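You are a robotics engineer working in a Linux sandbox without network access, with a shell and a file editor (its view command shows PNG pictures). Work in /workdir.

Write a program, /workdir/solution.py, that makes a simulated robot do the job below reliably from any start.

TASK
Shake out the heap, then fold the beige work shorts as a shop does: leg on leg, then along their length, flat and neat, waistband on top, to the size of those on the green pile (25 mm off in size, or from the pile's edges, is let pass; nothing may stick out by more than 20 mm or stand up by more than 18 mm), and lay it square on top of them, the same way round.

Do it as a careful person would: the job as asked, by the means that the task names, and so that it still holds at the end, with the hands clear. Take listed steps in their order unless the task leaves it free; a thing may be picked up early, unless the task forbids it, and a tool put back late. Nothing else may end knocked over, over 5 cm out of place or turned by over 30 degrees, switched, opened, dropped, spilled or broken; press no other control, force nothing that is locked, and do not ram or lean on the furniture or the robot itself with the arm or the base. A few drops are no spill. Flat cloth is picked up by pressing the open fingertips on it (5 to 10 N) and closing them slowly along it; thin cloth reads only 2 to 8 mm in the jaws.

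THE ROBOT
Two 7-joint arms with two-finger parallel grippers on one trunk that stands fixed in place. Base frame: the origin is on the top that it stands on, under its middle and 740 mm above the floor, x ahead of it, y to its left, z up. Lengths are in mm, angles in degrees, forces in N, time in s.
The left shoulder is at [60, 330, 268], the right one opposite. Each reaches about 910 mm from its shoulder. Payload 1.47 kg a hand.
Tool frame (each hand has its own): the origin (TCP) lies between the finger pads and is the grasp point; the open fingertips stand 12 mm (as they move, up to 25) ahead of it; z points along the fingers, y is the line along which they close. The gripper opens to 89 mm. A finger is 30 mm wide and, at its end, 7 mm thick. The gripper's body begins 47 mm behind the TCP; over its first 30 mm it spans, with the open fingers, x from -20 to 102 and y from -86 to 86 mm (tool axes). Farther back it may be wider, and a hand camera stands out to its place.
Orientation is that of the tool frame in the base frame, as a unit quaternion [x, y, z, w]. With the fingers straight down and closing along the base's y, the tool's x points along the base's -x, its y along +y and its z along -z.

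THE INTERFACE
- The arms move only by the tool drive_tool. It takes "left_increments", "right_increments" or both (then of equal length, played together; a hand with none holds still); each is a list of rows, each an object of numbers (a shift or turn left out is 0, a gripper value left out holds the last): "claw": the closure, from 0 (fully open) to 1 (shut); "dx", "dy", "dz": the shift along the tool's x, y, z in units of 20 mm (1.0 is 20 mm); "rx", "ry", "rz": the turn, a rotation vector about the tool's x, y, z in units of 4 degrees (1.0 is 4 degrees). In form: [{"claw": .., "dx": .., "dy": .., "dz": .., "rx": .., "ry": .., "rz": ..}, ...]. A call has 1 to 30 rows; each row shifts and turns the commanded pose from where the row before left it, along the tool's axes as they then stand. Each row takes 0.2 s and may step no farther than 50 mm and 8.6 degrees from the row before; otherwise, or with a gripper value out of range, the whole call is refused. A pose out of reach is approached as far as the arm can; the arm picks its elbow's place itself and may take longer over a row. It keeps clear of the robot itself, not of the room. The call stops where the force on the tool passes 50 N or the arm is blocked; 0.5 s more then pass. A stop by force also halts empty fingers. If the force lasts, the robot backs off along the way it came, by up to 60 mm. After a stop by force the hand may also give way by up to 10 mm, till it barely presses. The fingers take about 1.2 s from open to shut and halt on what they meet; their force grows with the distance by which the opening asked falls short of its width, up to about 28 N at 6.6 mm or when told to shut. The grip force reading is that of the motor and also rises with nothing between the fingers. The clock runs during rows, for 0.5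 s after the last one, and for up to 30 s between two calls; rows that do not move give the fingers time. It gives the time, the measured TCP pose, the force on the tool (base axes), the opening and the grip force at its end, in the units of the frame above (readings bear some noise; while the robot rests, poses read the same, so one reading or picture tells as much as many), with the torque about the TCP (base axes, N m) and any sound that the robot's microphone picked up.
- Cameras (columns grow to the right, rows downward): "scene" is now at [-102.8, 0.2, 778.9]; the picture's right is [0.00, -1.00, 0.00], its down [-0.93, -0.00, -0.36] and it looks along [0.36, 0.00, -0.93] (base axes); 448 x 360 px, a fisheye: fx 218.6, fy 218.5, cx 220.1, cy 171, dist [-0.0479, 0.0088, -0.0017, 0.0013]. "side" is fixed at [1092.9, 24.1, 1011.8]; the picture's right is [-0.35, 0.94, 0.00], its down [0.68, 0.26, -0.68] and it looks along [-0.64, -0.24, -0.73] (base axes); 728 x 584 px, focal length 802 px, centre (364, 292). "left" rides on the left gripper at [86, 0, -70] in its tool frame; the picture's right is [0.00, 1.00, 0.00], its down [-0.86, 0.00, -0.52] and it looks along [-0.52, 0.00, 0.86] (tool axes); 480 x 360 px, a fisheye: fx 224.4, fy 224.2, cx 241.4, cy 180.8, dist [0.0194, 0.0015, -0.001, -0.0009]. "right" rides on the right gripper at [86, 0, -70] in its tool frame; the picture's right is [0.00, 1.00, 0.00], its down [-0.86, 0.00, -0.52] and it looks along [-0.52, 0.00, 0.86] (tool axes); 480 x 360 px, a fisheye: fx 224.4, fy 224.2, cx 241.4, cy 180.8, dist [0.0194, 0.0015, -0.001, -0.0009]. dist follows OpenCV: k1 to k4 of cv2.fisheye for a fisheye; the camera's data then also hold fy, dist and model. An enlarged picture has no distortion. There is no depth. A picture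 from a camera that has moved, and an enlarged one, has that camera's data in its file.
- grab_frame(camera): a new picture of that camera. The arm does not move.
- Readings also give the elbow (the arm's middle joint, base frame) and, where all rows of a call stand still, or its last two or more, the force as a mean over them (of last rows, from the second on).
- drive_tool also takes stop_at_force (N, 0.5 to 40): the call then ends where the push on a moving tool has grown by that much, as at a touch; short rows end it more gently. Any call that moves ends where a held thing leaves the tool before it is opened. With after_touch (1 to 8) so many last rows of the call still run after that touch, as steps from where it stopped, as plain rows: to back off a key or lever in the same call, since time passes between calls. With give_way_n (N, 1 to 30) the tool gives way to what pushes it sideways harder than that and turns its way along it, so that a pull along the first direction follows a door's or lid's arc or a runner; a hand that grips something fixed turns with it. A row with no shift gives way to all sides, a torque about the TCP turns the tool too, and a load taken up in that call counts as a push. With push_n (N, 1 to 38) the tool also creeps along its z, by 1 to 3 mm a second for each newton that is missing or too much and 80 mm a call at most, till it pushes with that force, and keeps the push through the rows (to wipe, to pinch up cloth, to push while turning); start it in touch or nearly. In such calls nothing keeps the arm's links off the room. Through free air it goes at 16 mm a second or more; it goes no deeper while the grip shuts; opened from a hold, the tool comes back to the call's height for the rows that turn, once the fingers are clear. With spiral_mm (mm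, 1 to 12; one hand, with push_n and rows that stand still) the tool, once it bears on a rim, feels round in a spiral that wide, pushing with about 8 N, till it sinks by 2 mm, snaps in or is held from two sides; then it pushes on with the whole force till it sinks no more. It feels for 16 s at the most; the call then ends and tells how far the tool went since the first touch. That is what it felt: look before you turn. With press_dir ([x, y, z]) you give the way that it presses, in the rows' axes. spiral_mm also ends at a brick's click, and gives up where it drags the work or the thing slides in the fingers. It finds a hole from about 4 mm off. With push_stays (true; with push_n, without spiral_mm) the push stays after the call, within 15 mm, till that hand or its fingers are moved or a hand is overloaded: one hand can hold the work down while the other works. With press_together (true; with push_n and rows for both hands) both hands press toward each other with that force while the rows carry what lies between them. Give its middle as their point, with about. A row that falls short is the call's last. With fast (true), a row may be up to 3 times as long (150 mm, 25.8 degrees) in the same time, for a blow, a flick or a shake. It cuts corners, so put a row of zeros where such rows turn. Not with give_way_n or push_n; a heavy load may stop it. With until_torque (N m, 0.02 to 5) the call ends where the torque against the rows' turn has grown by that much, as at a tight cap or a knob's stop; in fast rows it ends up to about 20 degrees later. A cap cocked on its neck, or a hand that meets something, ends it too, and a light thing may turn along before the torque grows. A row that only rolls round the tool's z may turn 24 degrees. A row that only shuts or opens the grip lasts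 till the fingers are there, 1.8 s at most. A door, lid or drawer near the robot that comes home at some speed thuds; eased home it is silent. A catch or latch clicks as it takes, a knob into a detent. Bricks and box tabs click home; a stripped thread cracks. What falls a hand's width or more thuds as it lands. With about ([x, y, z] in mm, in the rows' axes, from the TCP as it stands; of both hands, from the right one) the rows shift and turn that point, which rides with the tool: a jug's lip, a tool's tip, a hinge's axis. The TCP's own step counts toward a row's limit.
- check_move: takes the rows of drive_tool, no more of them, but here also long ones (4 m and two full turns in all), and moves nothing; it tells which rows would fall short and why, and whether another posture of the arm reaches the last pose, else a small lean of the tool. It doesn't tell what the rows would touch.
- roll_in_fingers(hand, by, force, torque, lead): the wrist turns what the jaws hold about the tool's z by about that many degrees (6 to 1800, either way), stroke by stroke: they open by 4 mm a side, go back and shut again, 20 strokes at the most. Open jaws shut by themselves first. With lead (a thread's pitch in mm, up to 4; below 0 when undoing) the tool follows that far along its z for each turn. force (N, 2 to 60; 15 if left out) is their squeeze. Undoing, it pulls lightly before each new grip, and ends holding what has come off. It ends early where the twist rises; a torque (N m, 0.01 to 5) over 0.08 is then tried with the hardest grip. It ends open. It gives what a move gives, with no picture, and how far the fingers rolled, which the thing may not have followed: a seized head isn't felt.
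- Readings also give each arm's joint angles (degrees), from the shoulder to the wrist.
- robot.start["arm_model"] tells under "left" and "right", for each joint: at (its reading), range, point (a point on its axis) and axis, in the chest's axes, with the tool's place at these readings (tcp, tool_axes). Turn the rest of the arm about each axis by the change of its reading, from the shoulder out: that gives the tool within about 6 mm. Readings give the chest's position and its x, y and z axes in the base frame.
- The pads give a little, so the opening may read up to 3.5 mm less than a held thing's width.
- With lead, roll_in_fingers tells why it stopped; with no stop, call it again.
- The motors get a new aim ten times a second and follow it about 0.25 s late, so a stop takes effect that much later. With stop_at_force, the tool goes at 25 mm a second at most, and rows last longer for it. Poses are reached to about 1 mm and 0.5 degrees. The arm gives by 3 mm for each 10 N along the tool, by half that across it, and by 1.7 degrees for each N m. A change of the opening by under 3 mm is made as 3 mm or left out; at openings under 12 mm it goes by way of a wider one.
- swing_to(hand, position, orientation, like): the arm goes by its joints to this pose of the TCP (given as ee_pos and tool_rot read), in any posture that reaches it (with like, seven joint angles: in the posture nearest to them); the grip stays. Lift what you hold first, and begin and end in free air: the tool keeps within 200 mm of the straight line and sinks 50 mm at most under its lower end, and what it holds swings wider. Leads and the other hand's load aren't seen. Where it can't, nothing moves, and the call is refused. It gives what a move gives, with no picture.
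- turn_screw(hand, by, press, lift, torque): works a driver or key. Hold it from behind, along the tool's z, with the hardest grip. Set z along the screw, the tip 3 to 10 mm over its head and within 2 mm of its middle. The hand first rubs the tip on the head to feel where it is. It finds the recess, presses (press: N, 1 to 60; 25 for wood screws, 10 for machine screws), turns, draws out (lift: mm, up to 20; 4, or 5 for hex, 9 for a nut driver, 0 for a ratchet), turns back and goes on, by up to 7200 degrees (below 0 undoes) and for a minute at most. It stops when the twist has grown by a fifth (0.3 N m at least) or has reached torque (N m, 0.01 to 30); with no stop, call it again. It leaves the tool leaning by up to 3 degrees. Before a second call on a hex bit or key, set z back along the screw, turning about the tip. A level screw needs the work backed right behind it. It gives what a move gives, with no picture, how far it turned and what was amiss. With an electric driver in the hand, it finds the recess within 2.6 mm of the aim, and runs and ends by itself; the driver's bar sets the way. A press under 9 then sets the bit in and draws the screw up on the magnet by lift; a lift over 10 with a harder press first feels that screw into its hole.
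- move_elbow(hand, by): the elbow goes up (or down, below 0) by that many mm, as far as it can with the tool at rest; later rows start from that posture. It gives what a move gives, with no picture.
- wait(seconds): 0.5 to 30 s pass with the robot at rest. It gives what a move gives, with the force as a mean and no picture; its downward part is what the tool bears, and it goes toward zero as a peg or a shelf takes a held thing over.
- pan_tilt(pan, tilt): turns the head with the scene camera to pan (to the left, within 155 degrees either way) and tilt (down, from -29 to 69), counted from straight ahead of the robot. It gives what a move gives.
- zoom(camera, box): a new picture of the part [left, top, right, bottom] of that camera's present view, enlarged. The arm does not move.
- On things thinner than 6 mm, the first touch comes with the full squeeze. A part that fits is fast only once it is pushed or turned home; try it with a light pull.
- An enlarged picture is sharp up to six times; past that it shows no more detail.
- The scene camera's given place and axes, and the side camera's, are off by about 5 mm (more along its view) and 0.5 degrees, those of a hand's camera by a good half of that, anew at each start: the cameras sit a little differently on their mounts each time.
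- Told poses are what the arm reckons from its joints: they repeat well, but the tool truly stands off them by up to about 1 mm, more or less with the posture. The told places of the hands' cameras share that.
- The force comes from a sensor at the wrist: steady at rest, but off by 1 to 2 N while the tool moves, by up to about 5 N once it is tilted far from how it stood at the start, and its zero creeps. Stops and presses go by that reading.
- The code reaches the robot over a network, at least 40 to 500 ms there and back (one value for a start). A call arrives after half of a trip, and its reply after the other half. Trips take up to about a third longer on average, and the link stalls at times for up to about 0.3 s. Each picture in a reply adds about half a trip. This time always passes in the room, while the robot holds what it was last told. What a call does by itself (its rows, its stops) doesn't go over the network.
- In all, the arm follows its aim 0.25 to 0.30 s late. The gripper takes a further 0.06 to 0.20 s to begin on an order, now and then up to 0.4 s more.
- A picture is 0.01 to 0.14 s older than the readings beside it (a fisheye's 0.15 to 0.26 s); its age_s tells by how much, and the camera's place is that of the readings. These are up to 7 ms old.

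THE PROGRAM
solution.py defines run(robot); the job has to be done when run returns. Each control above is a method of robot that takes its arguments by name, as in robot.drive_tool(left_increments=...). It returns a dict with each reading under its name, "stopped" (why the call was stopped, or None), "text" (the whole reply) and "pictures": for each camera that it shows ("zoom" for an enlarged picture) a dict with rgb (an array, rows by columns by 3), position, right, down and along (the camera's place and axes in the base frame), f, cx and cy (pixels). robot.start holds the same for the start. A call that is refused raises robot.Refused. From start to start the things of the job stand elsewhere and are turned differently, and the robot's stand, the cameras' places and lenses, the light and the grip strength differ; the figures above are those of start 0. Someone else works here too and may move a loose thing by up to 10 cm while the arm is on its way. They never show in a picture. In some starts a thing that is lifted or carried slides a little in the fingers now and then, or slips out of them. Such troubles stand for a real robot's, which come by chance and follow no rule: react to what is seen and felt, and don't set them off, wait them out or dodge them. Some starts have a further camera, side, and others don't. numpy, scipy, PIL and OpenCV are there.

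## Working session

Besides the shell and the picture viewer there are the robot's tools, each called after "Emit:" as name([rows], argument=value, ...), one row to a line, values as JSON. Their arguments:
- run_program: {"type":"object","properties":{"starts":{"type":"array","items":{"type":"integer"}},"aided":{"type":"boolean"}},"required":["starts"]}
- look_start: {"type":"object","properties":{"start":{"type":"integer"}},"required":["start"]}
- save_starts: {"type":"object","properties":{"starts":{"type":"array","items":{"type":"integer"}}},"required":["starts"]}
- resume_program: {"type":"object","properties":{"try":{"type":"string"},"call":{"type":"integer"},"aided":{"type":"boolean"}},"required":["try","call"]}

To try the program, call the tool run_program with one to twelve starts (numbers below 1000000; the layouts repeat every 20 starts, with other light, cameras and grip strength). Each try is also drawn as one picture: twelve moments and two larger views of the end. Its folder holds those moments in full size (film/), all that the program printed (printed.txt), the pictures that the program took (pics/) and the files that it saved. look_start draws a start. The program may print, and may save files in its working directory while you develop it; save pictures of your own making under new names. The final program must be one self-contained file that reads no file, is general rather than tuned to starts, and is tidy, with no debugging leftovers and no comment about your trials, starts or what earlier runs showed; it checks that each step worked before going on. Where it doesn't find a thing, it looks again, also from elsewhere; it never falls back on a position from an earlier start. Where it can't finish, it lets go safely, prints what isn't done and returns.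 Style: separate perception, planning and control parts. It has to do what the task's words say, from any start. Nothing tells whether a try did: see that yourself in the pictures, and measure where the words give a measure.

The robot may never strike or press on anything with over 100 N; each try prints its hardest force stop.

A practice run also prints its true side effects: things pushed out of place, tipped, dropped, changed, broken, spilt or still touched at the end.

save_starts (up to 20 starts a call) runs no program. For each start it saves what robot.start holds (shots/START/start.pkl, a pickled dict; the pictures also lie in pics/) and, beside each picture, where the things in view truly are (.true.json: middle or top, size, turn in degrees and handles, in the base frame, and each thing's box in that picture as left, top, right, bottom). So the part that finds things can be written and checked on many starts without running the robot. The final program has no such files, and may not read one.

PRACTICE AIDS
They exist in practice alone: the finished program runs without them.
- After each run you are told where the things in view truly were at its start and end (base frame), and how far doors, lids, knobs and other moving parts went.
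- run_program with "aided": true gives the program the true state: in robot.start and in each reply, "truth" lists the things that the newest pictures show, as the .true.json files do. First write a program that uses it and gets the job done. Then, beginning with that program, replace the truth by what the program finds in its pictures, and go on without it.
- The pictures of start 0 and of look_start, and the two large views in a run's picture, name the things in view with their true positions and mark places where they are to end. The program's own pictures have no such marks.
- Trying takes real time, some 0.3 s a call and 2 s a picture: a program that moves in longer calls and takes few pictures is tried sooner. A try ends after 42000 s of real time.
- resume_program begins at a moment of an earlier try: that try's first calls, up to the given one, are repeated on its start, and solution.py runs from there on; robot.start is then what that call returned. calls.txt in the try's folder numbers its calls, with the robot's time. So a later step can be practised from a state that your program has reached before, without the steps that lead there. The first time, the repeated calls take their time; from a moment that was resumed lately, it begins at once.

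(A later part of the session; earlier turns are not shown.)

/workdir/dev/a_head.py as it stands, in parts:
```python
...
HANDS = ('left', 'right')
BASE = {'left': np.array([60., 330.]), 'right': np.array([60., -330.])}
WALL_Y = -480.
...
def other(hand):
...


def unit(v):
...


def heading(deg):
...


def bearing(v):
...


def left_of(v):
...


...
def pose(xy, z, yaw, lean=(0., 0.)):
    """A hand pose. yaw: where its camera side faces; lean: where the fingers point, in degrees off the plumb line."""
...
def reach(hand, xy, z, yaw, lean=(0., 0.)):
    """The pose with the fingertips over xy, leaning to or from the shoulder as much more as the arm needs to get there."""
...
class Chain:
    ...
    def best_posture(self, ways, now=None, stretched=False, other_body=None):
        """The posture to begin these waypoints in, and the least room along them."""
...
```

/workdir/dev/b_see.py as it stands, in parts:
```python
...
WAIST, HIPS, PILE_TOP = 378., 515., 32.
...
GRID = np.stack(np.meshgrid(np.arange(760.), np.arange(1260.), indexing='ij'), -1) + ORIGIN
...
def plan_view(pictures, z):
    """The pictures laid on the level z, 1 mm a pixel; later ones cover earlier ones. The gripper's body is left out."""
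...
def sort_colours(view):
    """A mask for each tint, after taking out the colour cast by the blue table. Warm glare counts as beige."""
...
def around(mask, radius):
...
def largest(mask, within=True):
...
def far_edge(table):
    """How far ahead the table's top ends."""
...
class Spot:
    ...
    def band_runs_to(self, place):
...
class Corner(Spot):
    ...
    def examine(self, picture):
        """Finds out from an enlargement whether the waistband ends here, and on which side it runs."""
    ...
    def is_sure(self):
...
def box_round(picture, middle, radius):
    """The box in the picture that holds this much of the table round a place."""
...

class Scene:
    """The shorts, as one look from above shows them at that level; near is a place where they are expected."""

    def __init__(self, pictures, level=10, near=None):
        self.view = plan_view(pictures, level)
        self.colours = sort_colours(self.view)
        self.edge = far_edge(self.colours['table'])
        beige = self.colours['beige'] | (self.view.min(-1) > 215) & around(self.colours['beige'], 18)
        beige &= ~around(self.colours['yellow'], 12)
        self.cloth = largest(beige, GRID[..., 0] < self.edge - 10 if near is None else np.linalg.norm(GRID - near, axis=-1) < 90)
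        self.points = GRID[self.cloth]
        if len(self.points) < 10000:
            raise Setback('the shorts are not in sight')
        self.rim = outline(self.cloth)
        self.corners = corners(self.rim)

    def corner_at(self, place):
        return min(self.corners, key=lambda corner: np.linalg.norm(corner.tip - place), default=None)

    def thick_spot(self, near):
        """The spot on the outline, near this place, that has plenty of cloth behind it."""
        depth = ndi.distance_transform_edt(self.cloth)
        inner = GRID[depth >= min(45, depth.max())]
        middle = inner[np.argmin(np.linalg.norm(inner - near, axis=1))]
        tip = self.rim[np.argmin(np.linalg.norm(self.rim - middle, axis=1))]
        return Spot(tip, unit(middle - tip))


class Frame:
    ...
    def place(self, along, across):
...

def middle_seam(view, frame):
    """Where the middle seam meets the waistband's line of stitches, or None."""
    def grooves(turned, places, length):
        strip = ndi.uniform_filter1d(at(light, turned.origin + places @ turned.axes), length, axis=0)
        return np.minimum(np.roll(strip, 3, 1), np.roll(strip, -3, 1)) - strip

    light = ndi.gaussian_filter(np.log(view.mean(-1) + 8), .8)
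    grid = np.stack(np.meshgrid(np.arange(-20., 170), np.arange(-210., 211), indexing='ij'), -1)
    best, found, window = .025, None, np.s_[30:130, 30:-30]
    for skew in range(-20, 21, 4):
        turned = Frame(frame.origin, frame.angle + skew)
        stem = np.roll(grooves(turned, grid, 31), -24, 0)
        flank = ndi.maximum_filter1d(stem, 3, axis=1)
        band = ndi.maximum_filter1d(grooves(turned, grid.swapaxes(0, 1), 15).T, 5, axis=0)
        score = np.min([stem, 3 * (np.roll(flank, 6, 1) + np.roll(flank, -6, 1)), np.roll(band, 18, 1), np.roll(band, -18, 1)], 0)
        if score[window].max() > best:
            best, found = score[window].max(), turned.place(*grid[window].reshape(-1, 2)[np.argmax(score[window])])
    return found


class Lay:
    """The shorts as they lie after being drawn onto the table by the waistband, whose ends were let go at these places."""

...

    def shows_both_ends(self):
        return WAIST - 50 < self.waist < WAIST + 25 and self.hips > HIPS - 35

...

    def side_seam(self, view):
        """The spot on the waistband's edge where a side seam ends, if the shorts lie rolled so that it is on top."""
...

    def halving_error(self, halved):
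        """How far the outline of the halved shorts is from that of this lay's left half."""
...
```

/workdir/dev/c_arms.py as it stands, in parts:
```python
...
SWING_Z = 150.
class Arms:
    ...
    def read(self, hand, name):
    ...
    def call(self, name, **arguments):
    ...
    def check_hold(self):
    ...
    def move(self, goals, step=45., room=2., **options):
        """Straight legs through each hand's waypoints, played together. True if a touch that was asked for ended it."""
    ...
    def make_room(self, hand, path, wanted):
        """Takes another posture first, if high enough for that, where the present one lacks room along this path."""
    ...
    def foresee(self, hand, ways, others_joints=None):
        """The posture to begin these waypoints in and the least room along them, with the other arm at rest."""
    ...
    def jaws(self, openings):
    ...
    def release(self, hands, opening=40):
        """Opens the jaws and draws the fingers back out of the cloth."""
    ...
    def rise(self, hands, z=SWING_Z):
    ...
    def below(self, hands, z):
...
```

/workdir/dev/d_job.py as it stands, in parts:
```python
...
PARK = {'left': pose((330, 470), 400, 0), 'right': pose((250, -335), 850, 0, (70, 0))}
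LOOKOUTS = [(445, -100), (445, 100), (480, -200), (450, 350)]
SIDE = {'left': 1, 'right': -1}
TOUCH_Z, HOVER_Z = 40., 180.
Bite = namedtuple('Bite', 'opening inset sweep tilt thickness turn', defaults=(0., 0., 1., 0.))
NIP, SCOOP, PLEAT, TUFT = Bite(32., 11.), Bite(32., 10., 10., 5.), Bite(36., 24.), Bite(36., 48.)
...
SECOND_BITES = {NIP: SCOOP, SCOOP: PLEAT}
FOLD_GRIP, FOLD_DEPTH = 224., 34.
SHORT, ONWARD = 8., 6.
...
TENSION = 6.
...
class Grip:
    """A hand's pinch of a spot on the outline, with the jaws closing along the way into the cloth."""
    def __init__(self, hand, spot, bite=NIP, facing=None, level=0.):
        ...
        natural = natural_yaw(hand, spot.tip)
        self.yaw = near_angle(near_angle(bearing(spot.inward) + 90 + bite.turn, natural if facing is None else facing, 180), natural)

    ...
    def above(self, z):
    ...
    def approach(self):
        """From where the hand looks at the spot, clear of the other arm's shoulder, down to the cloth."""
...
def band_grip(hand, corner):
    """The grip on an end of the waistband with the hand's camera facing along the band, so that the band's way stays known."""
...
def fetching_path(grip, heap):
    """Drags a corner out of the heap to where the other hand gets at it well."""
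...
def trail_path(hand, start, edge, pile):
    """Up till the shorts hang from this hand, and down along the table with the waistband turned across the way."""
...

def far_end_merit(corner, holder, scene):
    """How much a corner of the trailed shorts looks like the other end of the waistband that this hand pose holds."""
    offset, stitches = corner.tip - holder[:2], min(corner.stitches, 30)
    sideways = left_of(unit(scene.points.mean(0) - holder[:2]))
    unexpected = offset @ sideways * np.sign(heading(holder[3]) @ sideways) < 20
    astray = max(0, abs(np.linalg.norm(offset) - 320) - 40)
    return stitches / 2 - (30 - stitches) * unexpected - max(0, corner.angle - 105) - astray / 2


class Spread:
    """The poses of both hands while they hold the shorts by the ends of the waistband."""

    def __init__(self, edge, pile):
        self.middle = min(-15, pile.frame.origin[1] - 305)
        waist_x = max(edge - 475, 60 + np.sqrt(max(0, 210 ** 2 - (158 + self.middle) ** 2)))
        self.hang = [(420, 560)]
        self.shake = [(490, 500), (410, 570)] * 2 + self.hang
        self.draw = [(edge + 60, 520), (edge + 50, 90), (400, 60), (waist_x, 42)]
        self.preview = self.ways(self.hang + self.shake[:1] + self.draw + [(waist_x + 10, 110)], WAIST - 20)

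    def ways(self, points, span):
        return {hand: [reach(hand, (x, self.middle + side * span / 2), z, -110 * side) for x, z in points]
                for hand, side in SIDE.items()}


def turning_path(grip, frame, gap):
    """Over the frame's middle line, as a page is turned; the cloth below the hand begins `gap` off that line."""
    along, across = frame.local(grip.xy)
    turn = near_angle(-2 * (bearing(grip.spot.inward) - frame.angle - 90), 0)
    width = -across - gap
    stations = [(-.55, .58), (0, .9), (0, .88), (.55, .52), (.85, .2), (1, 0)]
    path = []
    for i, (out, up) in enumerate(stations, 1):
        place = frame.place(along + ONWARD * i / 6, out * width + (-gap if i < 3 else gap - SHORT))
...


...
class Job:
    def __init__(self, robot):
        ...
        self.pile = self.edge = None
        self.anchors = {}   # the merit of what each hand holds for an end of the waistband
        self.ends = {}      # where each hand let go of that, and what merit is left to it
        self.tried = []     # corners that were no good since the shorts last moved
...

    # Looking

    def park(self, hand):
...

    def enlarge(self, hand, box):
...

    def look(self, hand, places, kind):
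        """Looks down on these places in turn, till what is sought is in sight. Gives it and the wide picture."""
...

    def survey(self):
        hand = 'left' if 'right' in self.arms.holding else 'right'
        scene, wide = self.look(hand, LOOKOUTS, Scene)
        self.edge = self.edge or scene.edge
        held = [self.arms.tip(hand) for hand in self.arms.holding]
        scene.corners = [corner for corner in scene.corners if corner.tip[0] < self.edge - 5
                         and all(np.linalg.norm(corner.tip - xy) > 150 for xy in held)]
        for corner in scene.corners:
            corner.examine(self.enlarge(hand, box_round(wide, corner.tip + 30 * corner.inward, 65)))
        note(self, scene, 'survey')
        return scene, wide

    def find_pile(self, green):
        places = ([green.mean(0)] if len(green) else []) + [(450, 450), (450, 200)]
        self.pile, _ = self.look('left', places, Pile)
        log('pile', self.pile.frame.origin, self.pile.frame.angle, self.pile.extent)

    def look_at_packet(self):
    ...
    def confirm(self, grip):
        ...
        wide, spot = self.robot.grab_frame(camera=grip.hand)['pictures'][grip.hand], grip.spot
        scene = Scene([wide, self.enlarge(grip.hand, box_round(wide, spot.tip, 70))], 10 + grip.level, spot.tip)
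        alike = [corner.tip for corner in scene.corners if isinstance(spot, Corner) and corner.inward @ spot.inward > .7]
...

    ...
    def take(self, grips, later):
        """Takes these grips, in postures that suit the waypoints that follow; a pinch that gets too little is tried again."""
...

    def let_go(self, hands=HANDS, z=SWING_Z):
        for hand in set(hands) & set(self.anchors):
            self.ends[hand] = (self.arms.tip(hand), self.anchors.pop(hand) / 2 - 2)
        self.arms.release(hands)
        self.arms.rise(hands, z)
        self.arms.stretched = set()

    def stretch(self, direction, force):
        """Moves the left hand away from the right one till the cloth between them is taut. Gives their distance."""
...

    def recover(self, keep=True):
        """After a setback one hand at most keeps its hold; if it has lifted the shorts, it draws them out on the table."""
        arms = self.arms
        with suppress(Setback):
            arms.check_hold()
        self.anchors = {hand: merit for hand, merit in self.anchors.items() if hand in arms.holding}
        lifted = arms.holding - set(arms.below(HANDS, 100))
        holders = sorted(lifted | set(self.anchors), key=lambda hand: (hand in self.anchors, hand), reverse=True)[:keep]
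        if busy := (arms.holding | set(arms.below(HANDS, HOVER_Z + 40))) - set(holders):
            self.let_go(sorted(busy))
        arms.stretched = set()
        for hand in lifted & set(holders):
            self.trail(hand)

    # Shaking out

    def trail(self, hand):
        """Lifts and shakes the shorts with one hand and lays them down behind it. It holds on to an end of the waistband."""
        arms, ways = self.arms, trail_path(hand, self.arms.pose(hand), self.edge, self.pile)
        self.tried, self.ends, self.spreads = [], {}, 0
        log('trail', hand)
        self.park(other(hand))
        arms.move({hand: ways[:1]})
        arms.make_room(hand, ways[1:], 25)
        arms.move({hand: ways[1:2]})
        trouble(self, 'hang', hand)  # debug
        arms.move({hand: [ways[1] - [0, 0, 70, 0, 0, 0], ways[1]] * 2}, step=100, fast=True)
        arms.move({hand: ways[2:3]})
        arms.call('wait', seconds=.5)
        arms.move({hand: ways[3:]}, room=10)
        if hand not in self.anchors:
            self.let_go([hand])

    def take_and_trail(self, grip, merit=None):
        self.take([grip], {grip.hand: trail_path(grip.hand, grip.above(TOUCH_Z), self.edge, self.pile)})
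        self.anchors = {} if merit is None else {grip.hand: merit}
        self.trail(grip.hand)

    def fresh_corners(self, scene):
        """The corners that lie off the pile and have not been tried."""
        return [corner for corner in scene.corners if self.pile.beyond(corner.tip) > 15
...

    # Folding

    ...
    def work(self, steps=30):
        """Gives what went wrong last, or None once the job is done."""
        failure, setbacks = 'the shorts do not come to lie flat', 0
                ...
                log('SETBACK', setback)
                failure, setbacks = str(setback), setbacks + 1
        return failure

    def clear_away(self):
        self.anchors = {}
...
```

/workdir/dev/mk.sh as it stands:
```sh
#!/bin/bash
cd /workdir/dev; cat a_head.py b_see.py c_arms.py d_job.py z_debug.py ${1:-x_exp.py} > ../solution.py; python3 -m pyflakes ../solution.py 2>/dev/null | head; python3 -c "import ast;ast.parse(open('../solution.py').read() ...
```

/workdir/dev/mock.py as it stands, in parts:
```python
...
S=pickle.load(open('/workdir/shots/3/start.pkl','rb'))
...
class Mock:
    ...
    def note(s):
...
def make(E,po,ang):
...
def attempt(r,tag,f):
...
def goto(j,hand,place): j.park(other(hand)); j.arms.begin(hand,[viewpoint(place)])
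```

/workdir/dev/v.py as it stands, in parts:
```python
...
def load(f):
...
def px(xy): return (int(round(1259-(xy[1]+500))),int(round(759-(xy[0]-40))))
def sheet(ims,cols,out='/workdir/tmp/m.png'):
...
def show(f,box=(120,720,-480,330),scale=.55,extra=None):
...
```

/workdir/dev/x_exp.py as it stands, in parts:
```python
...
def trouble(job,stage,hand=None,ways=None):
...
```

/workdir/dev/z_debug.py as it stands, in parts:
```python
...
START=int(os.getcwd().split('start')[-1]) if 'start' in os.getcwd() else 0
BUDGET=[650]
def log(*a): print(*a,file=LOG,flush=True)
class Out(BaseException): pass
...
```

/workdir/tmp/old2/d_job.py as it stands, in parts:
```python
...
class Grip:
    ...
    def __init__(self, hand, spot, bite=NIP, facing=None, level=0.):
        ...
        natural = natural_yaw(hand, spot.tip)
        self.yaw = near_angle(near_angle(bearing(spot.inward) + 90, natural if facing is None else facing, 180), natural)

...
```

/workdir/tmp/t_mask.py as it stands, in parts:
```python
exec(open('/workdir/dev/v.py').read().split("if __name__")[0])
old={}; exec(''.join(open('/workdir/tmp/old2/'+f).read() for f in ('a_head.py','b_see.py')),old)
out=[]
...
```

```bash
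cd /workdir/dev; tar czf ../bak/dev034.tgz *.py
python3 - <<'EOF'
s=''
def cut(a,b,new):
    global s
    i=s.index(a); j=s.index(b,i); s=s[:i]+new+s[j:]
def rep(a,b):
    global s
    assert s.count(a)==1,(s.count(a),a); s=s.replace(a,b)

s=open('b_see.py').read()
cut("def middle_seam(","class Lay:","")
cut("    def side_seam(","    def halving_error","")
cut("    def shows_both_ends(","    def halving_error",'''    def is_wide(self):
        return WAIST - 45 < self.waist < WAIST + 25 and self.hips > HIPS - 20

    def is_flat(self):
        return self.is_wide() and self.lopsided < 14

''')
cut("class Scene:","        self.points = GRID[self.cloth]",'''def washed_out(view, beige, edge, hands):
    """Where the light turns the cloth white. The arms, which rise outward from their hands, are white too."""
    white = (view.min(-1) > 215) & (GRID[..., 0] < edge + 20) & (GRID[..., 1] > WALL_Y + 30) & (GRID[..., 0] > 140)
    for tip in hands:
        white &= (GRID - tip) @ unit(tip - [420, -80]) < -30
    return ndi.binary_propagation(white & around(beige, 18), mask=white & around(beige, 150))


class Scene:
    """The shorts, as one look from above shows them at that level, perhaps held by hands or expected near a place."""

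    def __init__(self, pictures, level=10, hands=(), near=None):
        self.view = plan_view(pictures, level)
        self.colours = sort_colours(self.view)
        self.edge = far_edge(self.colours['table'])
        beige = self.colours['beige'] | washed_out(self.view, self.colours['beige'], self.edge, hands)
        beige &= ~around(self.colours['yellow'], 12)
        self.cloth = largest(beige, GRID[..., 0] < self.edge - 10 if near is None else np.linalg.norm(GRID - near, axis=-1) < 90)
''')
rep('''    def thick_spot(self''','''    def band_side(self, holder):
        """The way across the trailed shorts to the side where the waistband runs, which the holding hand's camera faces."""
        across = left_of(unit(self.points.mean(0) - holder[:2]))
        return across * np.sign(heading(holder[3]) @ across)

    def band_turn(self, holder):
        """Where the waistband that runs from the holding hand ends or turns under: there the outline juts out most."""
        offsets = self.rim - holder[:2]
        beyond = np.maximum(0, np.abs(np.linalg.norm(offsets, axis=1) - 250) - 55)
        return Corner(self.rim, np.argmax(offsets @ self.band_side(holder) - 3 * beyond))

    def thick_spot(self''')
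open('b_see.py','w').write(s)

s=open('d_job.py').read()
cut("Bite = namedtuple","FOLD_GRIP, FOLD_DEPTH",'''Bite = namedtuple('Bite', 'opening inset sweep tilt thickness', defaults=(0., 0., 1.))
NIP, SCOOP, PLEAT, TUFT = Bite(32., 11.), Bite(32., 10., 10., 5.), Bite(36., 24.), Bite(36., 48.)
SECOND_BITES = {NIP: SCOOP, SCOOP: PLEAT, PLEAT: TUFT}
''')
rep("bearing(spot.inward) + 90 + bite.turn,","bearing(spot.inward) + 90,")
cut("def far_end_merit(","def turning_path(",'''def far_end_merit(corner, holder, scene):
    """How much a corner of the trailed shorts looks like the far end, or a far fold, of the waistband that this hand holds."""
    offset, stitches = corner.tip - holder[:2], min(corner.stitches, 30)
    distance, unexpected = np.linalg.norm(offset), offset @ scene.band_side(holder) < 20
    astray = 2 * max(0, 190 - distance) + max(0, distance - 350) / 4
    return stitches / 2 + min(distance - 250, 60) / 10 - max(0, corner.angle - 108) / 3 - (35 - stitches) * unexpected - astray


class Spread:
    """Waypoints (ahead, height, aside) of both hands while they hold the shorts by the waistband."""

    def __init__(self, edge, pile):
        self.edge, self.middle = edge, min(-15, pile.frame.origin[1] - 305)
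        waist_x = max(edge - 475, 60 + np.sqrt(max(0, 210 ** 2 - (158 + self.middle) ** 2)))
        self.hang = [(420, 560, 0)]
        self.shake = [(490, 500, 0), (410, 570, 0)] * 2 + self.hang
        self.draw = [(edge + 60, 520, 0), (edge + 50, 90, 0), (400, 60, 0), (waist_x, 42, 0)]
        self.preview = self.ways(self.hang + self.shake[:1] + self.draw + [(waist_x + 10, 110, 0)], WAIST - 20)

    def sweep(self, anchor, span):
        """Draws the shorts onto the table aslant, so that the waistband's loose end trails out beyond the other hand."""
        last = SIDE[anchor] * (175 - span / 2) + (anchor == 'right') * (-75 - self.middle)
        first = last - 190 * SIDE[anchor]
        return [(self.edge + 60, 520, first), (self.edge + 30, 200, first), (self.edge - 20, 90, .7 * first + .3 * last),
                (305, 42, last)]

    def ways(self, points, span):
        yaw = np.interp(span, (200, 295), (150, 110))
        return {hand: [reach(hand, (x, self.middle + aside + side * span / 2), z, -yaw * side) for x, z, aside in points]
                for hand, side in SIDE.items()}


''')
cut("        self.anchors = {}   # the merit","\n    # Looking",'''        self.anchors = []       # the hands that hold the waistband; the first one holds what is taken for its end
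        self.reached = 0        # how much of the waistband has been between the hands with that hold
        self.hold = None        # where the shorts were last held as they were laid down
        self.ends = {}          # where the hands have just left ends of the waistband
        self.tried = []         # places that were no good since the shorts last moved
''')
cut("    def survey(self)","    def find_pile(",'''    def survey(self):
        hand = 'left' if 'right' in self.arms.holding else 'right'
        held = [self.arms.tip(holder) for holder in self.arms.holding]
        scene, wide = self.look(hand, LOOKOUTS, partial(Scene, hands=held))
        self.edge = self.edge or scene.edge
        if self.anchors:
            turn = scene.band_turn(self.arms.pose(self.anchors[0]))
            if all(np.linalg.norm(corner.tip - turn.tip) > 30 for corner in scene.corners):
                scene.corners.append(turn)
        scene.corners = [corner for corner in scene.corners if corner.tip[0] < self.edge - 5
                         and all(np.linalg.norm(corner.tip - xy) > 150 for xy in held)]
        for corner in scene.corners:
            corner.examine(self.enlarge(hand, box_round(wide, corner.tip + 30 * corner.inward, 65)))
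        note(self, scene, 'survey')
        return scene

''')
rep("10 + grip.level, spot.tip)","10 + grip.level, near=spot.tip)")
cut("    def let_go(self","    def stretch(self",'''    def let_go(self, hands=HANDS, z=SWING_Z):
        self.anchors = [hand for hand in self.anchors if hand not in hands]
        self.arms.release(hands)
        self.arms.rise(hands, z)
        self.arms.stretched = set()

''')
cut("    def recover(self","    # Folding",'''    def recover(self, keep=True):
        """After a setback one hand at most keeps its hold; if it has lifted the shorts, it draws them out on the table."""
        arms = self.arms
        with suppress(Setback):
            arms.check_hold()
        self.anchors = [hand for hand in self.anchors if hand in arms.holding]
        lifted = arms.holding - set(arms.below(HANDS, 100))
        holders = (self.anchors + sorted(lifted, reverse=True))[:keep]
        if busy := (arms.holding | set(arms.below(HANDS, HOVER_Z + 40))) - set(holders):
            self.let_go(sorted(busy))
        arms.stretched = set()
        for hand in lifted & set(holders):
            self.trail(hand)

    # Shaking out

    def trail(self, hand):
        """Lifts and shakes the shorts with one hand and lays them down behind it. It holds on to an end of the waistband."""
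        arms, ways = self.arms, trail_path(hand, self.arms.pose(hand), self.edge, self.pile)
        self.tried, self.ends, self.reached, self.hold = [ways[-1][:2]], {}, 0, ways[-1][:2]
        log('trail', hand)
        self.park(other(hand))
        arms.move({hand: ways[:1]})
        arms.make_room(hand, ways[1:], 25)
        arms.move({hand: ways[1:2]})
        trouble(self, 'hang', hand)  # debug
        arms.move({hand: [ways[1] - [0, 0, 70, 0, 0, 0], ways[1]] * 2}, step=100, fast=True)
        arms.move({hand: ways[2:3]})
        arms.call('wait', seconds=.5)
        arms.move({hand: ways[3:]}, room=10)
        if hand not in self.anchors:
            self.let_go([hand])

    def take_and_trail(self, grip, is_end=False):
        self.take([grip], {grip.hand: trail_path(grip.hand, grip.above(TOUCH_Z), self.edge, self.pile)})
        self.anchors = [grip.hand] if is_end else []
        self.trail(grip.hand)

    def is_fresh(self, xy):
        """Whether these places are off the pile and have not been tried."""
        return np.all([self.pile.beyond(xy) > 15] + [np.linalg.norm(xy - place, axis=-1) > 45 for place in self.tried], 0)

    def ease(self, grip):
        """How well a hand gets at its grip, with the other hand parked. Fingers that lean out of the cloth pinch badly."""
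        parked = self.arms.chains[other(grip.hand)].best_posture([PARK[other(grip.hand)]])[0]
        room, lean = self.arms.foresee(grip.hand, grip.approach(), parked)[1], grip.above(TOUCH_Z)[4:]
        return min(room, 35) - np.linalg.norm(lean) - 6 * max(0, -lean @ grip.spot.inward)

    def likely_ends(self, scene):
        """The corners that may be ends of the waistband, the likeliest first. What hung lowest is an end if it has stitches."""
        corners = sorted(scene.corners, key=Corner.merit, reverse=True)
        left = [scene.corner_at(place) for place in self.ends.values() if corners]
        if self.hold is None:
            return left + corners
        lowest = [corner for corner in corners if corner.stitches >= 10 and np.linalg.norm(corner.tip - self.hold) > 420]
        lowest.sort(key=lambda corner: corner.stitches + np.linalg.norm(corner.tip - self.hold) / 4, reverse=True)
        return left + lowest + [corner for corner in corners if corner.is_sure()]

    def take_one_end(self, scene):
        """Takes a likely end of the waistband, or fetches it for the hand of that side."""
        for corner in self.likely_ends(scene):
            if self.is_fresh(corner.tip):
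                self.tried.append(corner.tip)
                own, helper = band_grip(corner.hand(), corner), Grip(other(corner.hand()), corner)
                log('first', own.hand, own.xy, own.yaw, bearing(corner.inward), 'ease', self.ease(own), self.ease(helper))
                if self.ease(own) > 5:
                    return self.take_and_trail(own, is_end=True)
                if self.ease(helper) > -10:
                    return self.fetch(helper, scene)
        self.hang_by_far_tip(scene)

    def fetch(self, grip, scene):
        ways = {grip.hand: fetching_path(grip, scene.points.mean(0))}
        self.take([grip], ways)
        self.arms.move(ways, step=30)
        self.tried, self.ends = [], {grip.hand: self.arms.tip(grip.hand)}
        self.let_go([grip.hand])

    def hang_by_far_tip(self, scene):
        """Trails the shorts by the place farthest from the last hold. From a hem, an end of the waistband hangs lowest."""
        distances = np.linalg.norm(scene.rim - (BASE['right'] if self.hold is None else self.hold), axis=1)
        for _ in range(8):
            tip = Corner(scene.rim, np.argmax(distances * self.is_fresh(scene.rim) * (scene.rim[:, 0] < self.edge - 15)))
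            self.tried.append(tip.tip)
            grip = max((Grip(hand, tip, PLEAT) for hand in HANDS[::1 if tip.tip[1] > -80 else -1]), key=self.ease)
            log('far tip', grip.hand, grip.xy, self.ease(grip))
            if self.ease(grip) > 0:
                return self.take_and_trail(grip)
        self.tried = []
        self.pull_out(scene, (350, 0), 0)

    def pull_out(self, scene, near, level):
        """Takes the shorts by a tuft well inside their outline, and trails them over the table."""
        hand = 'left' if scene.points[:, 1].mean() > 0 else 'right'
        log('pull_out', hand)
        self.take_and_trail(Grip(hand, scene.thick_spot(near), TUFT, level=level))

    def take_other_end(self, scene, anchor):
        """Takes the waistband as far from the held end as the trailed shorts show it, and spreads them."""
        hand, holder = other(anchor), self.arms.pose(anchor)
        merit = partial(far_end_merit, holder=holder, scene=scene)
        corner = max((corner for corner in scene.corners if self.is_fresh(corner.tip)), key=merit, default=None)
        log('far ends', np.array([merit(corner) for corner in scene.corners]))
        if corner is None or merit(corner) < -8:
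            self.tried.append(holder[:2])
            self.let_go([anchor])
            return self.take_one_end(scene)
        self.tried.append(corner.tip)
        corner.band_runs_to(holder[:2])
        grip = band_grip(hand, corner)
        log('second', grip.hand, grip.xy, grip.yaw, corner.hand(), np.linalg.norm(corner.tip - holder[:2]))
        self.take([grip], {hand: [grip.above(200), *Spread(self.edge, self.pile).preview[hand]]})
        self.anchors.append(hand)
        self.spread()

    def spread(self):
        """Stretches the waistband, shakes, and draws the shorts onto the table. With part of the band, the end is held on to."""
        arms, spread = self.arms, Spread(self.edge, self.pile)
        arms.move({hand: [reach(hand, arms.tip(hand), 200, arms.pose(hand)[3])] for hand in HANDS})
        arms.move(spread.ways(spread.hang, np.clip(arms.span(), 190, 320)))
        span = min(self.stretch(heading(90), TENSION) - 3, WAIST + 20)
        partly = self.reached + 40 < span < WAIST - 53
        draw = spread.ways(spread.sweep(self.anchors[0], span) if partly else spread.draw, span)
        log('span', span, 'partly' * int(partly))
        slack = spread.ways(spread.hang, span - 10)
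        arms.move(slack)
        for hand in HANDS:
            arms.make_room(hand, spread.ways(spread.shake[:1], span)[hand] + draw[hand], 15)
        trouble(self, 'spread')  # debug
        arms.move(spread.ways(spread.shake, span - 10), step=120, fast=True)
        arms.move(draw, step=35)
        self.tried, self.reached, self.hold = [], span, (arms.tip('left') + arms.tip('right')) / 2
        self.ends = {} if partly else {hand: arms.tip(hand) for hand in HANDS}
        self.let_go(self.anchors[1:] if partly else HANDS)

    def shake_out(self):
        """One step toward shorts that lie flat. Gives their lay once they do."""
        scene = self.survey()
        if self.pile is None:
            self.find_pile(GRID[largest(scene.colours['green'])])
        if self.anchors:
            return self.take_other_end(scene, self.anchors[0])
        if np.mean(self.pile.beyond(scene.points) < 0) > .25:
            return self.pull_out(self.look_at_packet(), self.pile.frame.place(0, 150), PILE_TOP + 15)
        if len(self.ends) == 2 and scene.corners:
            lay = Lay(scene, self.ends)
            if lay.is_flat():
                return lay
            if not lay.is_wide():
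                self.tried += [corner.tip for corner in lay.corners.values()]
        return self.take_one_end(scene)

''')
rep("        self.anchors = {}\n        for step in","        self.anchors = []\n        for step in")
open('d_job.py','w').write(s)
EOF
./mk.sh; cat ../tmp/t_mask.py
```

```text
exec(open('/workdir/dev/v.py').read().split("if __name__")[0])
old={}; exec(''.join(open('/workdir/tmp/old2/'+f).read() for f in ('a_head.py','b_see.py')),old)
out=[]
for f in sorted(glob.glob('/workdir/runs/031*/view*.png')):
    v,i=load(f); old['plan_view']=lambda *a:v
    a=scene_of(v).cloth; b=old['Scene']([]).cloth
    d=((a&~b).sum(),(b&~a).sum())
    if max(d)>250: print(f[14:],i['V'],d); out.append(f)
def ex(sc,im,info):
    for p in sc.rim[::2]: cv2.circle(im,px(p),2,(255,0,255),-1)
    return ''
sheet([show(f,box=(100,760,-480,680),scale=.28,extra=ex) for f in out],5)
```

```bash
cd /workdir/dev; python3 - <<'EOF'
s=open('d_job.py').read()
def cut(a,b,new):
    global s
    i=s.index(a); j=s.index(b,i); s=s[:i]+new+s[j:]
def rep(a,b):
    global s
    assert s.count(a)==1,(s.count(a),a); s=s.replace(a,b)
cut("        arms.move(spread.ways(spread.hang, np.clip(arms.span(), 190, 320)))","        self.tried, self.reached, self.hold = [], span",
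'''        arms.move(spread.ways(spread.hang, np.clip(arms.span() - 15, 185, 320)))
        for hand in HANDS:
            arms.make_room(hand, spread.preview[hand], 15)
        span = min(self.stretch(heading(90), TENSION) - 3, WAIST + 20)
        partly = self.reached + 40 < span < WAIST - 53
        log('span', span, 'partly' * int(partly))
        arms.move(spread.ways(spread.hang, span - 10))
        trouble(self, 'spread')  # debug
        arms.move(spread.ways(spread.shake, span - 10), step=120, fast=True)
        arms.move(spread.ways(spread.sweep(self.anchors[0], span) if partly else spread.draw, span), step=35)
''')
rep('''                failure, setbacks = str(setback), setbacks + 1
''','''                failure, setbacks = str(setback), setbacks + 1
                if setbacks == 1:
                    self.tried = self.tried[:-1]
''')
rep('''        """Gives what went wrong last, or None once the job is done."""''','''        """Gives what went wrong last, or None once the job is done. A place where a grip failed gets a second try."""''')
open('d_job.py','w').write(s)
EOF
cat > x_exp.py <<'EOF'
PLAN={}
def vary():
    LR=['left','right']*3
    PLAN.update({60:{'again':LR},64:{'again':LR[1:]},71:{'again':LR},67:{'spread':'right','again':LR[1:]},65:{'hang':1,'again':LR},68:{'hang':1,'again':LR},
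      70:{'hang':1,'again':LR},62:{'hang':1,'again':LR},66:{'F1':'right'},73:{'F2':'left'}}.get(START,{}))
    BUDGET[0]=450
    log('VARY',PLAN)
def trouble(job,stage,hand=None,ways=None):
    if stage not in PLAN: return
    who=PLAN.pop(stage); hand=hand or who; a=job.arms
    if ways: a.move({h:w[:2] for h,w in ways.items()},step=30)
    log('DROP',stage,hand); a.jaws({hand:25}); a.call('wait',seconds=.5); a.jaws({hand:0}); a.check_hold()
_shake=Job.shake_out
def shake_out(job):
    lay=_shake(job)
    if lay: log('FLAT t=%.0f'%job.arms.state['clock'])
    if lay and PLAN.get('again'):
        if job.arms.state['clock']>BUDGET[0]-110: raise Out()
        h=PLAN['again'].pop(0); log('AGAIN',h); job.ends={h:job.ends[h]}; return job.take_one_end(lay.scene)
    return lay
Job.shake_out=shake_out
EOF
cat > ../tmp/k7.py <<'EOF'
exec(open('/workdir/dev/mock.py').read())
L=pickle.load(open('/workdir/tmp/lays.pkl','rb'))
def scn(cs,mean):
    s=Scene.__new__(Scene); s.corners=cs; s.points=np.array([mean],float); return s
for k in map(int,sys.argv[1:]):
    E,po,ang,B,inw=L[k]; print('==',k,L[k])
    for h,start,P,inw,band,span in (('right',corner((330,-150),10),(275,-150),0,-1,215),('left',corner((330,50),-40,-1),(220,-15),10,1,215),('right',corner((330,-150),10),(290,-90),-10,-1,290)):
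        r,j=make(E,po,ang); a=j.arms; j.pile.beyond=lambda xy:100; j.hold=None
        attempt(r,'first '+h,lambda:j.take_one_end(scn([start],[450,-100])))
        goto(j,other(h),LOOKOUTS[0]); A=corner(P,inw,band); A.stitches=30
        def st(d,f,S=[span,345]):
            s=S.pop(0); p=a.pose('left'); p[1]=a.pose('right')[1]+s; a.move({'left':[p]}); return s
        j.stretch=st
        attempt(r,' walk',lambda:j.take_other_end(scn([A],[450,-50]),h)); print('    ',j.anchors,a.pose(h),a.pose(other(h)))
        goto(j,other(h),LOOKOUTS[0]); A=corner(a.tip(h)+[15,-365*SIDE[h]],45*SIDE[h],band); A.stitches=30
        print('     ease',j.ease(band_grip(other(h),A)))
        attempt(r,' spread',lambda:j.take_other_end(scn([A],[480,-50]),h)); print('    ',j.anchors,j.ends)
EOF
./mk.sh; cd ..; (timeout 500 python3 tmp/k7.py 0 7 > tmp/k7_a.txt 2>&1 &); timeout 500 python3 tmp/k7.py 12 2 > tmp/k7_b.txt 2>&1; sleep 8; cut -c1-200 tmp/k7_?.txt
```

```text
== 0 (np.float64(674.0), (313.0, 339.8), 1.5, (307.8, -191.2), 1.8208854598450237)
first right L 148 R 44 gap 175 miss 0
    make_room right 14.64099796261388 20.974266831041263
    make_room right -0.012839662462965862 20.827557935996765
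    swing holding right [ 417. -118.  560.] [ 13.   1. -11.   0.  -1.  -0.   1.]
 walk L 87 R (22, [528.0, -165.0, 73.0], [-19, 24, 40, 120, -22, 45, -110]) gap (2, [[333.0, -63.0, 331.0], [393.0, -262.0, 331.0]]) miss 0
     ['right'] [ 307. -249.   42.  145.   -4.   -1.] [ 305.  -38.  150. -145.    0.   -0.]
     ease 35.0
    make_room right -122.89478579643901 26.425106634927374
    swing holding right [ 418. -176.  560.] [ 26.   2. -23.   0.  -3.  -0.   2.]
 spread L 84 R (17, [562.0, -186.0, 75.0], [-18, 27, 37, 115, -22, 45, -79]) gap 52 miss 0
     [] {'left': array([214., 156.]), 'right': array([ 214., -186.])}
first left L 75 R 49 gap 183 miss 0
 walk L 44 R 36 gap (24, [[305.0, 160.0, 42.0], [305.0, -52.0, 42.0]]) miss 0
     ['left'] [ 305.  160.   42. -145.   -0.   -0.] [305. -52. 150. 145.  -0.  -0.]
     ease 35.0
 spread L 48 R (23, [594.0, -186.0, 78.0], [-14, 31, 32, 107, -21, 48, -81]) gap 52 miss 0
     [] {'left': array([214., 156.]), 'right': array([ 214., -186.])}
first right L 148 R 44 gap 175 miss 0
    make_room right 8.4423010203775 15.386623168136595
    make_room right -4.839496042696737 23.61644119518993
    swing holding right [ 418. -154.  560.] [ 26.   1. -23.   0.  -2.  -0.   2.]
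 walk L 84 R 39 gap 35 miss 0
     ['right'] [ 307. -249.   42.  113.   -4.   -1.] [ 305.   37.  150. -113.    0.   -0.]
     ease 35.0
 spread L 84 R (9, [562.0, -186.0, 75.0], [-22, 28, 40, 115, -25, 46, -77]) gap 52 miss 0
     [] {'left': array([214., 156.]), 'right': array([ 214., -186.])}
== 7 (np.float64(670.0), (336.3, 228.5), 1.0, (365.6, -322.1), 30.961359251394555)
first right L 148 R 47 gap 254 miss 0
    make_room right -27.577518356620146 23.545070226869335
    swing holding right [ 418. -178.  560.] [ 42.   2. -37.   0.  -4.  -0.   3.]
 walk L 83 R (10, [380.0, -345.0, 200.0], [-33, -32, 28, 148, 16, 62, -171]) gap (1, [[325.0, -97.0, 308.0], [392.0, -295.0, 308.0]]) miss 0
     ['right'] [ 307. -249.   42.  145.   -4.   -1.] [ 305.  -38.  150. -145.   -0.    0.]
     ease 35.0
 spread L 48 R 29 gap 83 miss 0
     [] {'left': array([254.,  94.]), 'right': array([ 254., -247.])}
first left L 75 R 49 gap 181 miss 0
 walk L 46 R 32 gap (-1, [[290.0, 169.0, 200.0], [231.0, -13.0, 200.0]]) miss 0
     ['left'] [ 305.   99.   42. -145.   -0.   -0.] [ 305. -113.  150.  145.    0.    0.]
     ease 35.0
 spread L 35 R 34 gap 83 miss 0
     [] {'left': array([254.,  94.]), 'right': array([ 254., -247.])}
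first right L 148 R 47 gap 254 miss 0
    make_room right -33.41001286203914 19.203479309100324
    swing holding right [ 419. -202.  560.] [ 42.   3. -36.   0.  -5.  -0.   4.]
 walk L 73 R (10, [380.0, -345.0, 200.0], [-33, -32, 28, 148, 16, 62, -171]) gap 37 miss 0
     ['right'] [ 307. -249.   42.  113.   -4.   -1.] [ 305.   37.  150. -113.    0.   -0.]
     ease 35.0
 spread L 92 R 34 gap 83 miss 0
     [] {'left': array([254.,  94.]), 'right': array([ 254., -247.])}
== 12 (np.float64(580.0), (262.7, 289.7), -1.0, (309.6, -306.9), 27.088168072198464)
first right L 148 R 43 gap 190 miss 0
 walk L 87 R (16, [504.0, -146.0, 79.0], [-25, 23, 50, 124, -25, 45, -105]) gap (2, [[333.0, -63.0, 331.0], [393.0, -262.0, 331.0]]) miss 0
     ['right'] [ 307. -249.   42.  145.   -4.   -1.] [ 305.  -38.  150. -145.    0.   -0.]
     ease 35.0
    make_room right -125.80126067902768 48.02548830075796
    swing holding right [ 418. -176.  560.] [-34. -20.   1.  -2.  26.   8. -18.]
 spread L 84 R 36 gap 52 miss 0
     [] {'left': array([214., 156.]), 'right': array([ 214., -186.])}
first left L 76 R 49 gap 170 miss 0
 walk L 42 R 35 gap (24, [[305.0, 160.0, 42.0], [305.0, -52.0, 42.0]]) miss 0
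     ['left'] [ 305.  160.   42. -145.    0.    0.] [305. -52. 150. 145.  -0.  -0.]
     ease 35.0
 spread L 50 R 35 gap 52 miss 0
     [] {'left': array([214., 156.]), 'right': array([ 214., -186.])}
first right L 148 R 43 gap 190 miss 0
 walk L 84 R (11, [504.0, -146.0, 79.0], [-27, 24, 52, 123, -26, 45, -72]) gap 35 miss 0
     ['right'] [ 307. -249.   42.  113.   -4.   -1.] [ 305.   37.  150. -113.   -0.   -0.]
     ease 35.0
    make_room right -14.24705822303224 48.025489764564384
    swing holding right [ 418. -176.  560.] [-45. -22.   8.  -2.  28.   8. -20.]
 spread L 84 R 36 gap 52 miss 0
     [] {'left': array([214., 156.]), 'right': array([ 214., -186.])}
== 2 (np.float64(580.0), (258.9, 270.2), 3.0, (240.2, -301.1), 12.824221052440903)
first right L 148 R 47 gap 205 miss 0
    make_room right 0.6990253111821403 -10.825093045530927
    make_room right -23.783579558997758 20.699518225234506
    swing holding right [ 418. -137.  560.] [-19.  -5.  12.  -0.   6.   1.  -4.]
 walk L 86 R (1, [380.0, -345.0, 200.0], [-35, -32, 29, 147, 17, 62, -172]) gap (1, [[325.0, -84.0, 308.0], [391.0, -283.0, 308.0]]) miss 0
     ['right'] [ 307. -249.   42.  145.   -4.   -1.] [ 305.  -38.  150. -145.    0.    0.]
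     ease 35.0
    make_room right -67.95560445392948 47.94150043502361
    swing holding right [ 419. -201.  560.] [-12. -41. -51.  -2.  48.   6. -37.]
 spread L 85 R (17, [408.0, -201.0, 570.0], [-76, 15, 118, 62, -17, 120, -76]) gap 68 miss 0
     [] {'left': array([230., 136.]), 'right': array([ 230., -206.])}
first left L 76 R 49 gap 170 miss 0
 walk L 48 R 34 gap (24, [[305.0, 140.0, 42.0], [305.0, -72.0, 42.0]]) miss 0
     ['left'] [ 305.  140.   42. -145.    0.   -0.] [305. -72. 150. 145.  -0.  -0.]
     ease 35.0
    make_room right -63.132863033453646 47.94150043502373
    swing holding right [ 419. -201.  560.] [ -8. -39. -52.  -2.  46.   7. -35.]
 spread L 34 R (19, [490.0, -201.0, 500.0], [-46, 19, 86, 64, -21, 114, -79]) gap 68 miss 0
     [] {'left': array([230., 136.]), 'right': array([ 230., -206.])}
first right L 148 R 47 gap 205 miss 0
    make_room right 0.6990253111821403 29.787791216427408
    make_room right -124.09363492181762 15.882504833802976
    swing holding right [ 418. -161.  560.] [-17.  -6.   7.  -0.   7.   1.  -5.]
 walk L 84 R (1, [380.0, -345.0, 200.0], [-35, -32, 29, 147, 17, 62, -172]) gap 35 miss 0
     ['right'] [ 307. -249.   42.  113.   -4.   -1.] [ 305.   37.  150. -113.   -0.    0.]
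     ease 35.0
    make_room right -125.56052454734879 46.08574315911494
    swing holding right [ 419. -195.  560.] [-39. -21.   5.  -2.  26.   8. -19.]
 spread L 85 R 36 gap 68 miss 0
     [] {'left': array([230., 136.]), 'right': array([ 230., -206.])}
```

```bash
cd /workdir; mkdir -p tmp/old3; tar xzf bak/dev034.tgz -C tmp/old3; cat > tmp/t_mask.py <<'EOF'
exec(open('/workdir/dev/v.py').read().split("if __name__")[0])
old={}; exec(''.join(open('/workdir/tmp/old3/'+f).read() for f in ('a_head.py','b_see.py')),old)
T={t[0]:t[2][:2] for t in pickle.load(open('/workdir/tmp/trails.pkl','rb'))}
out=[]
def scene_of(view):
    global plan_view
    plan_view=lambda *a: view
    return Scene([],hands=H)
for f in sorted(glob.glob('runs/03[134]*/view*.png')):
    v,i=load(f)
    if (v.min(-1)>215).sum()<300: continue
    old['plan_view']=lambda *a:v; H=[T[f]] if f in T else []
    try: a=scene_of(v).cloth; b=old['Scene']([]).cloth
    except Exception as e: print(f,e); continue
    d=((a&~b).sum(),(b&~a).sum())
    if d[0]>250 or d[1]>3000 or d[1]>250 and not H:
        print(f[5:],i['V'],d)
        def ex(sc,im,info):
            for p in sc.rim[::2]: cv2.circle(im,px(p),2,(255,0,255),-1)
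            return ''
        out.append(show(f,box=(100,760,-480,680),scale=.28,extra=ex))
sheet(out[:30],5)
EOF
timeout 560 python3 tmp/t_mask.py
```

```text
031_start15/view02.png survey (np.int64(11338), np.int64(0))
033_start29/view10.png survey (np.int64(10038), np.int64(0))
034_start42/view05.png half (np.int64(14424), np.int64(0))
034_start42/view06.png survey (np.int64(16132), np.int64(0))
034_start42/view07.png survey (np.int64(3001), np.int64(22))
034_start42/view16.png survey (np.int64(364), np.int64(0))
034_start44/view14.png survey (np.int64(2603), np.int64(4))
034_start44/view15.png survey (np.int64(782), np.int64(0))
034_start49/view08.png survey (np.int64(10785), np.int64(0))
034_start52/view09.png survey (np.int64(10894), np.int64(0))
```

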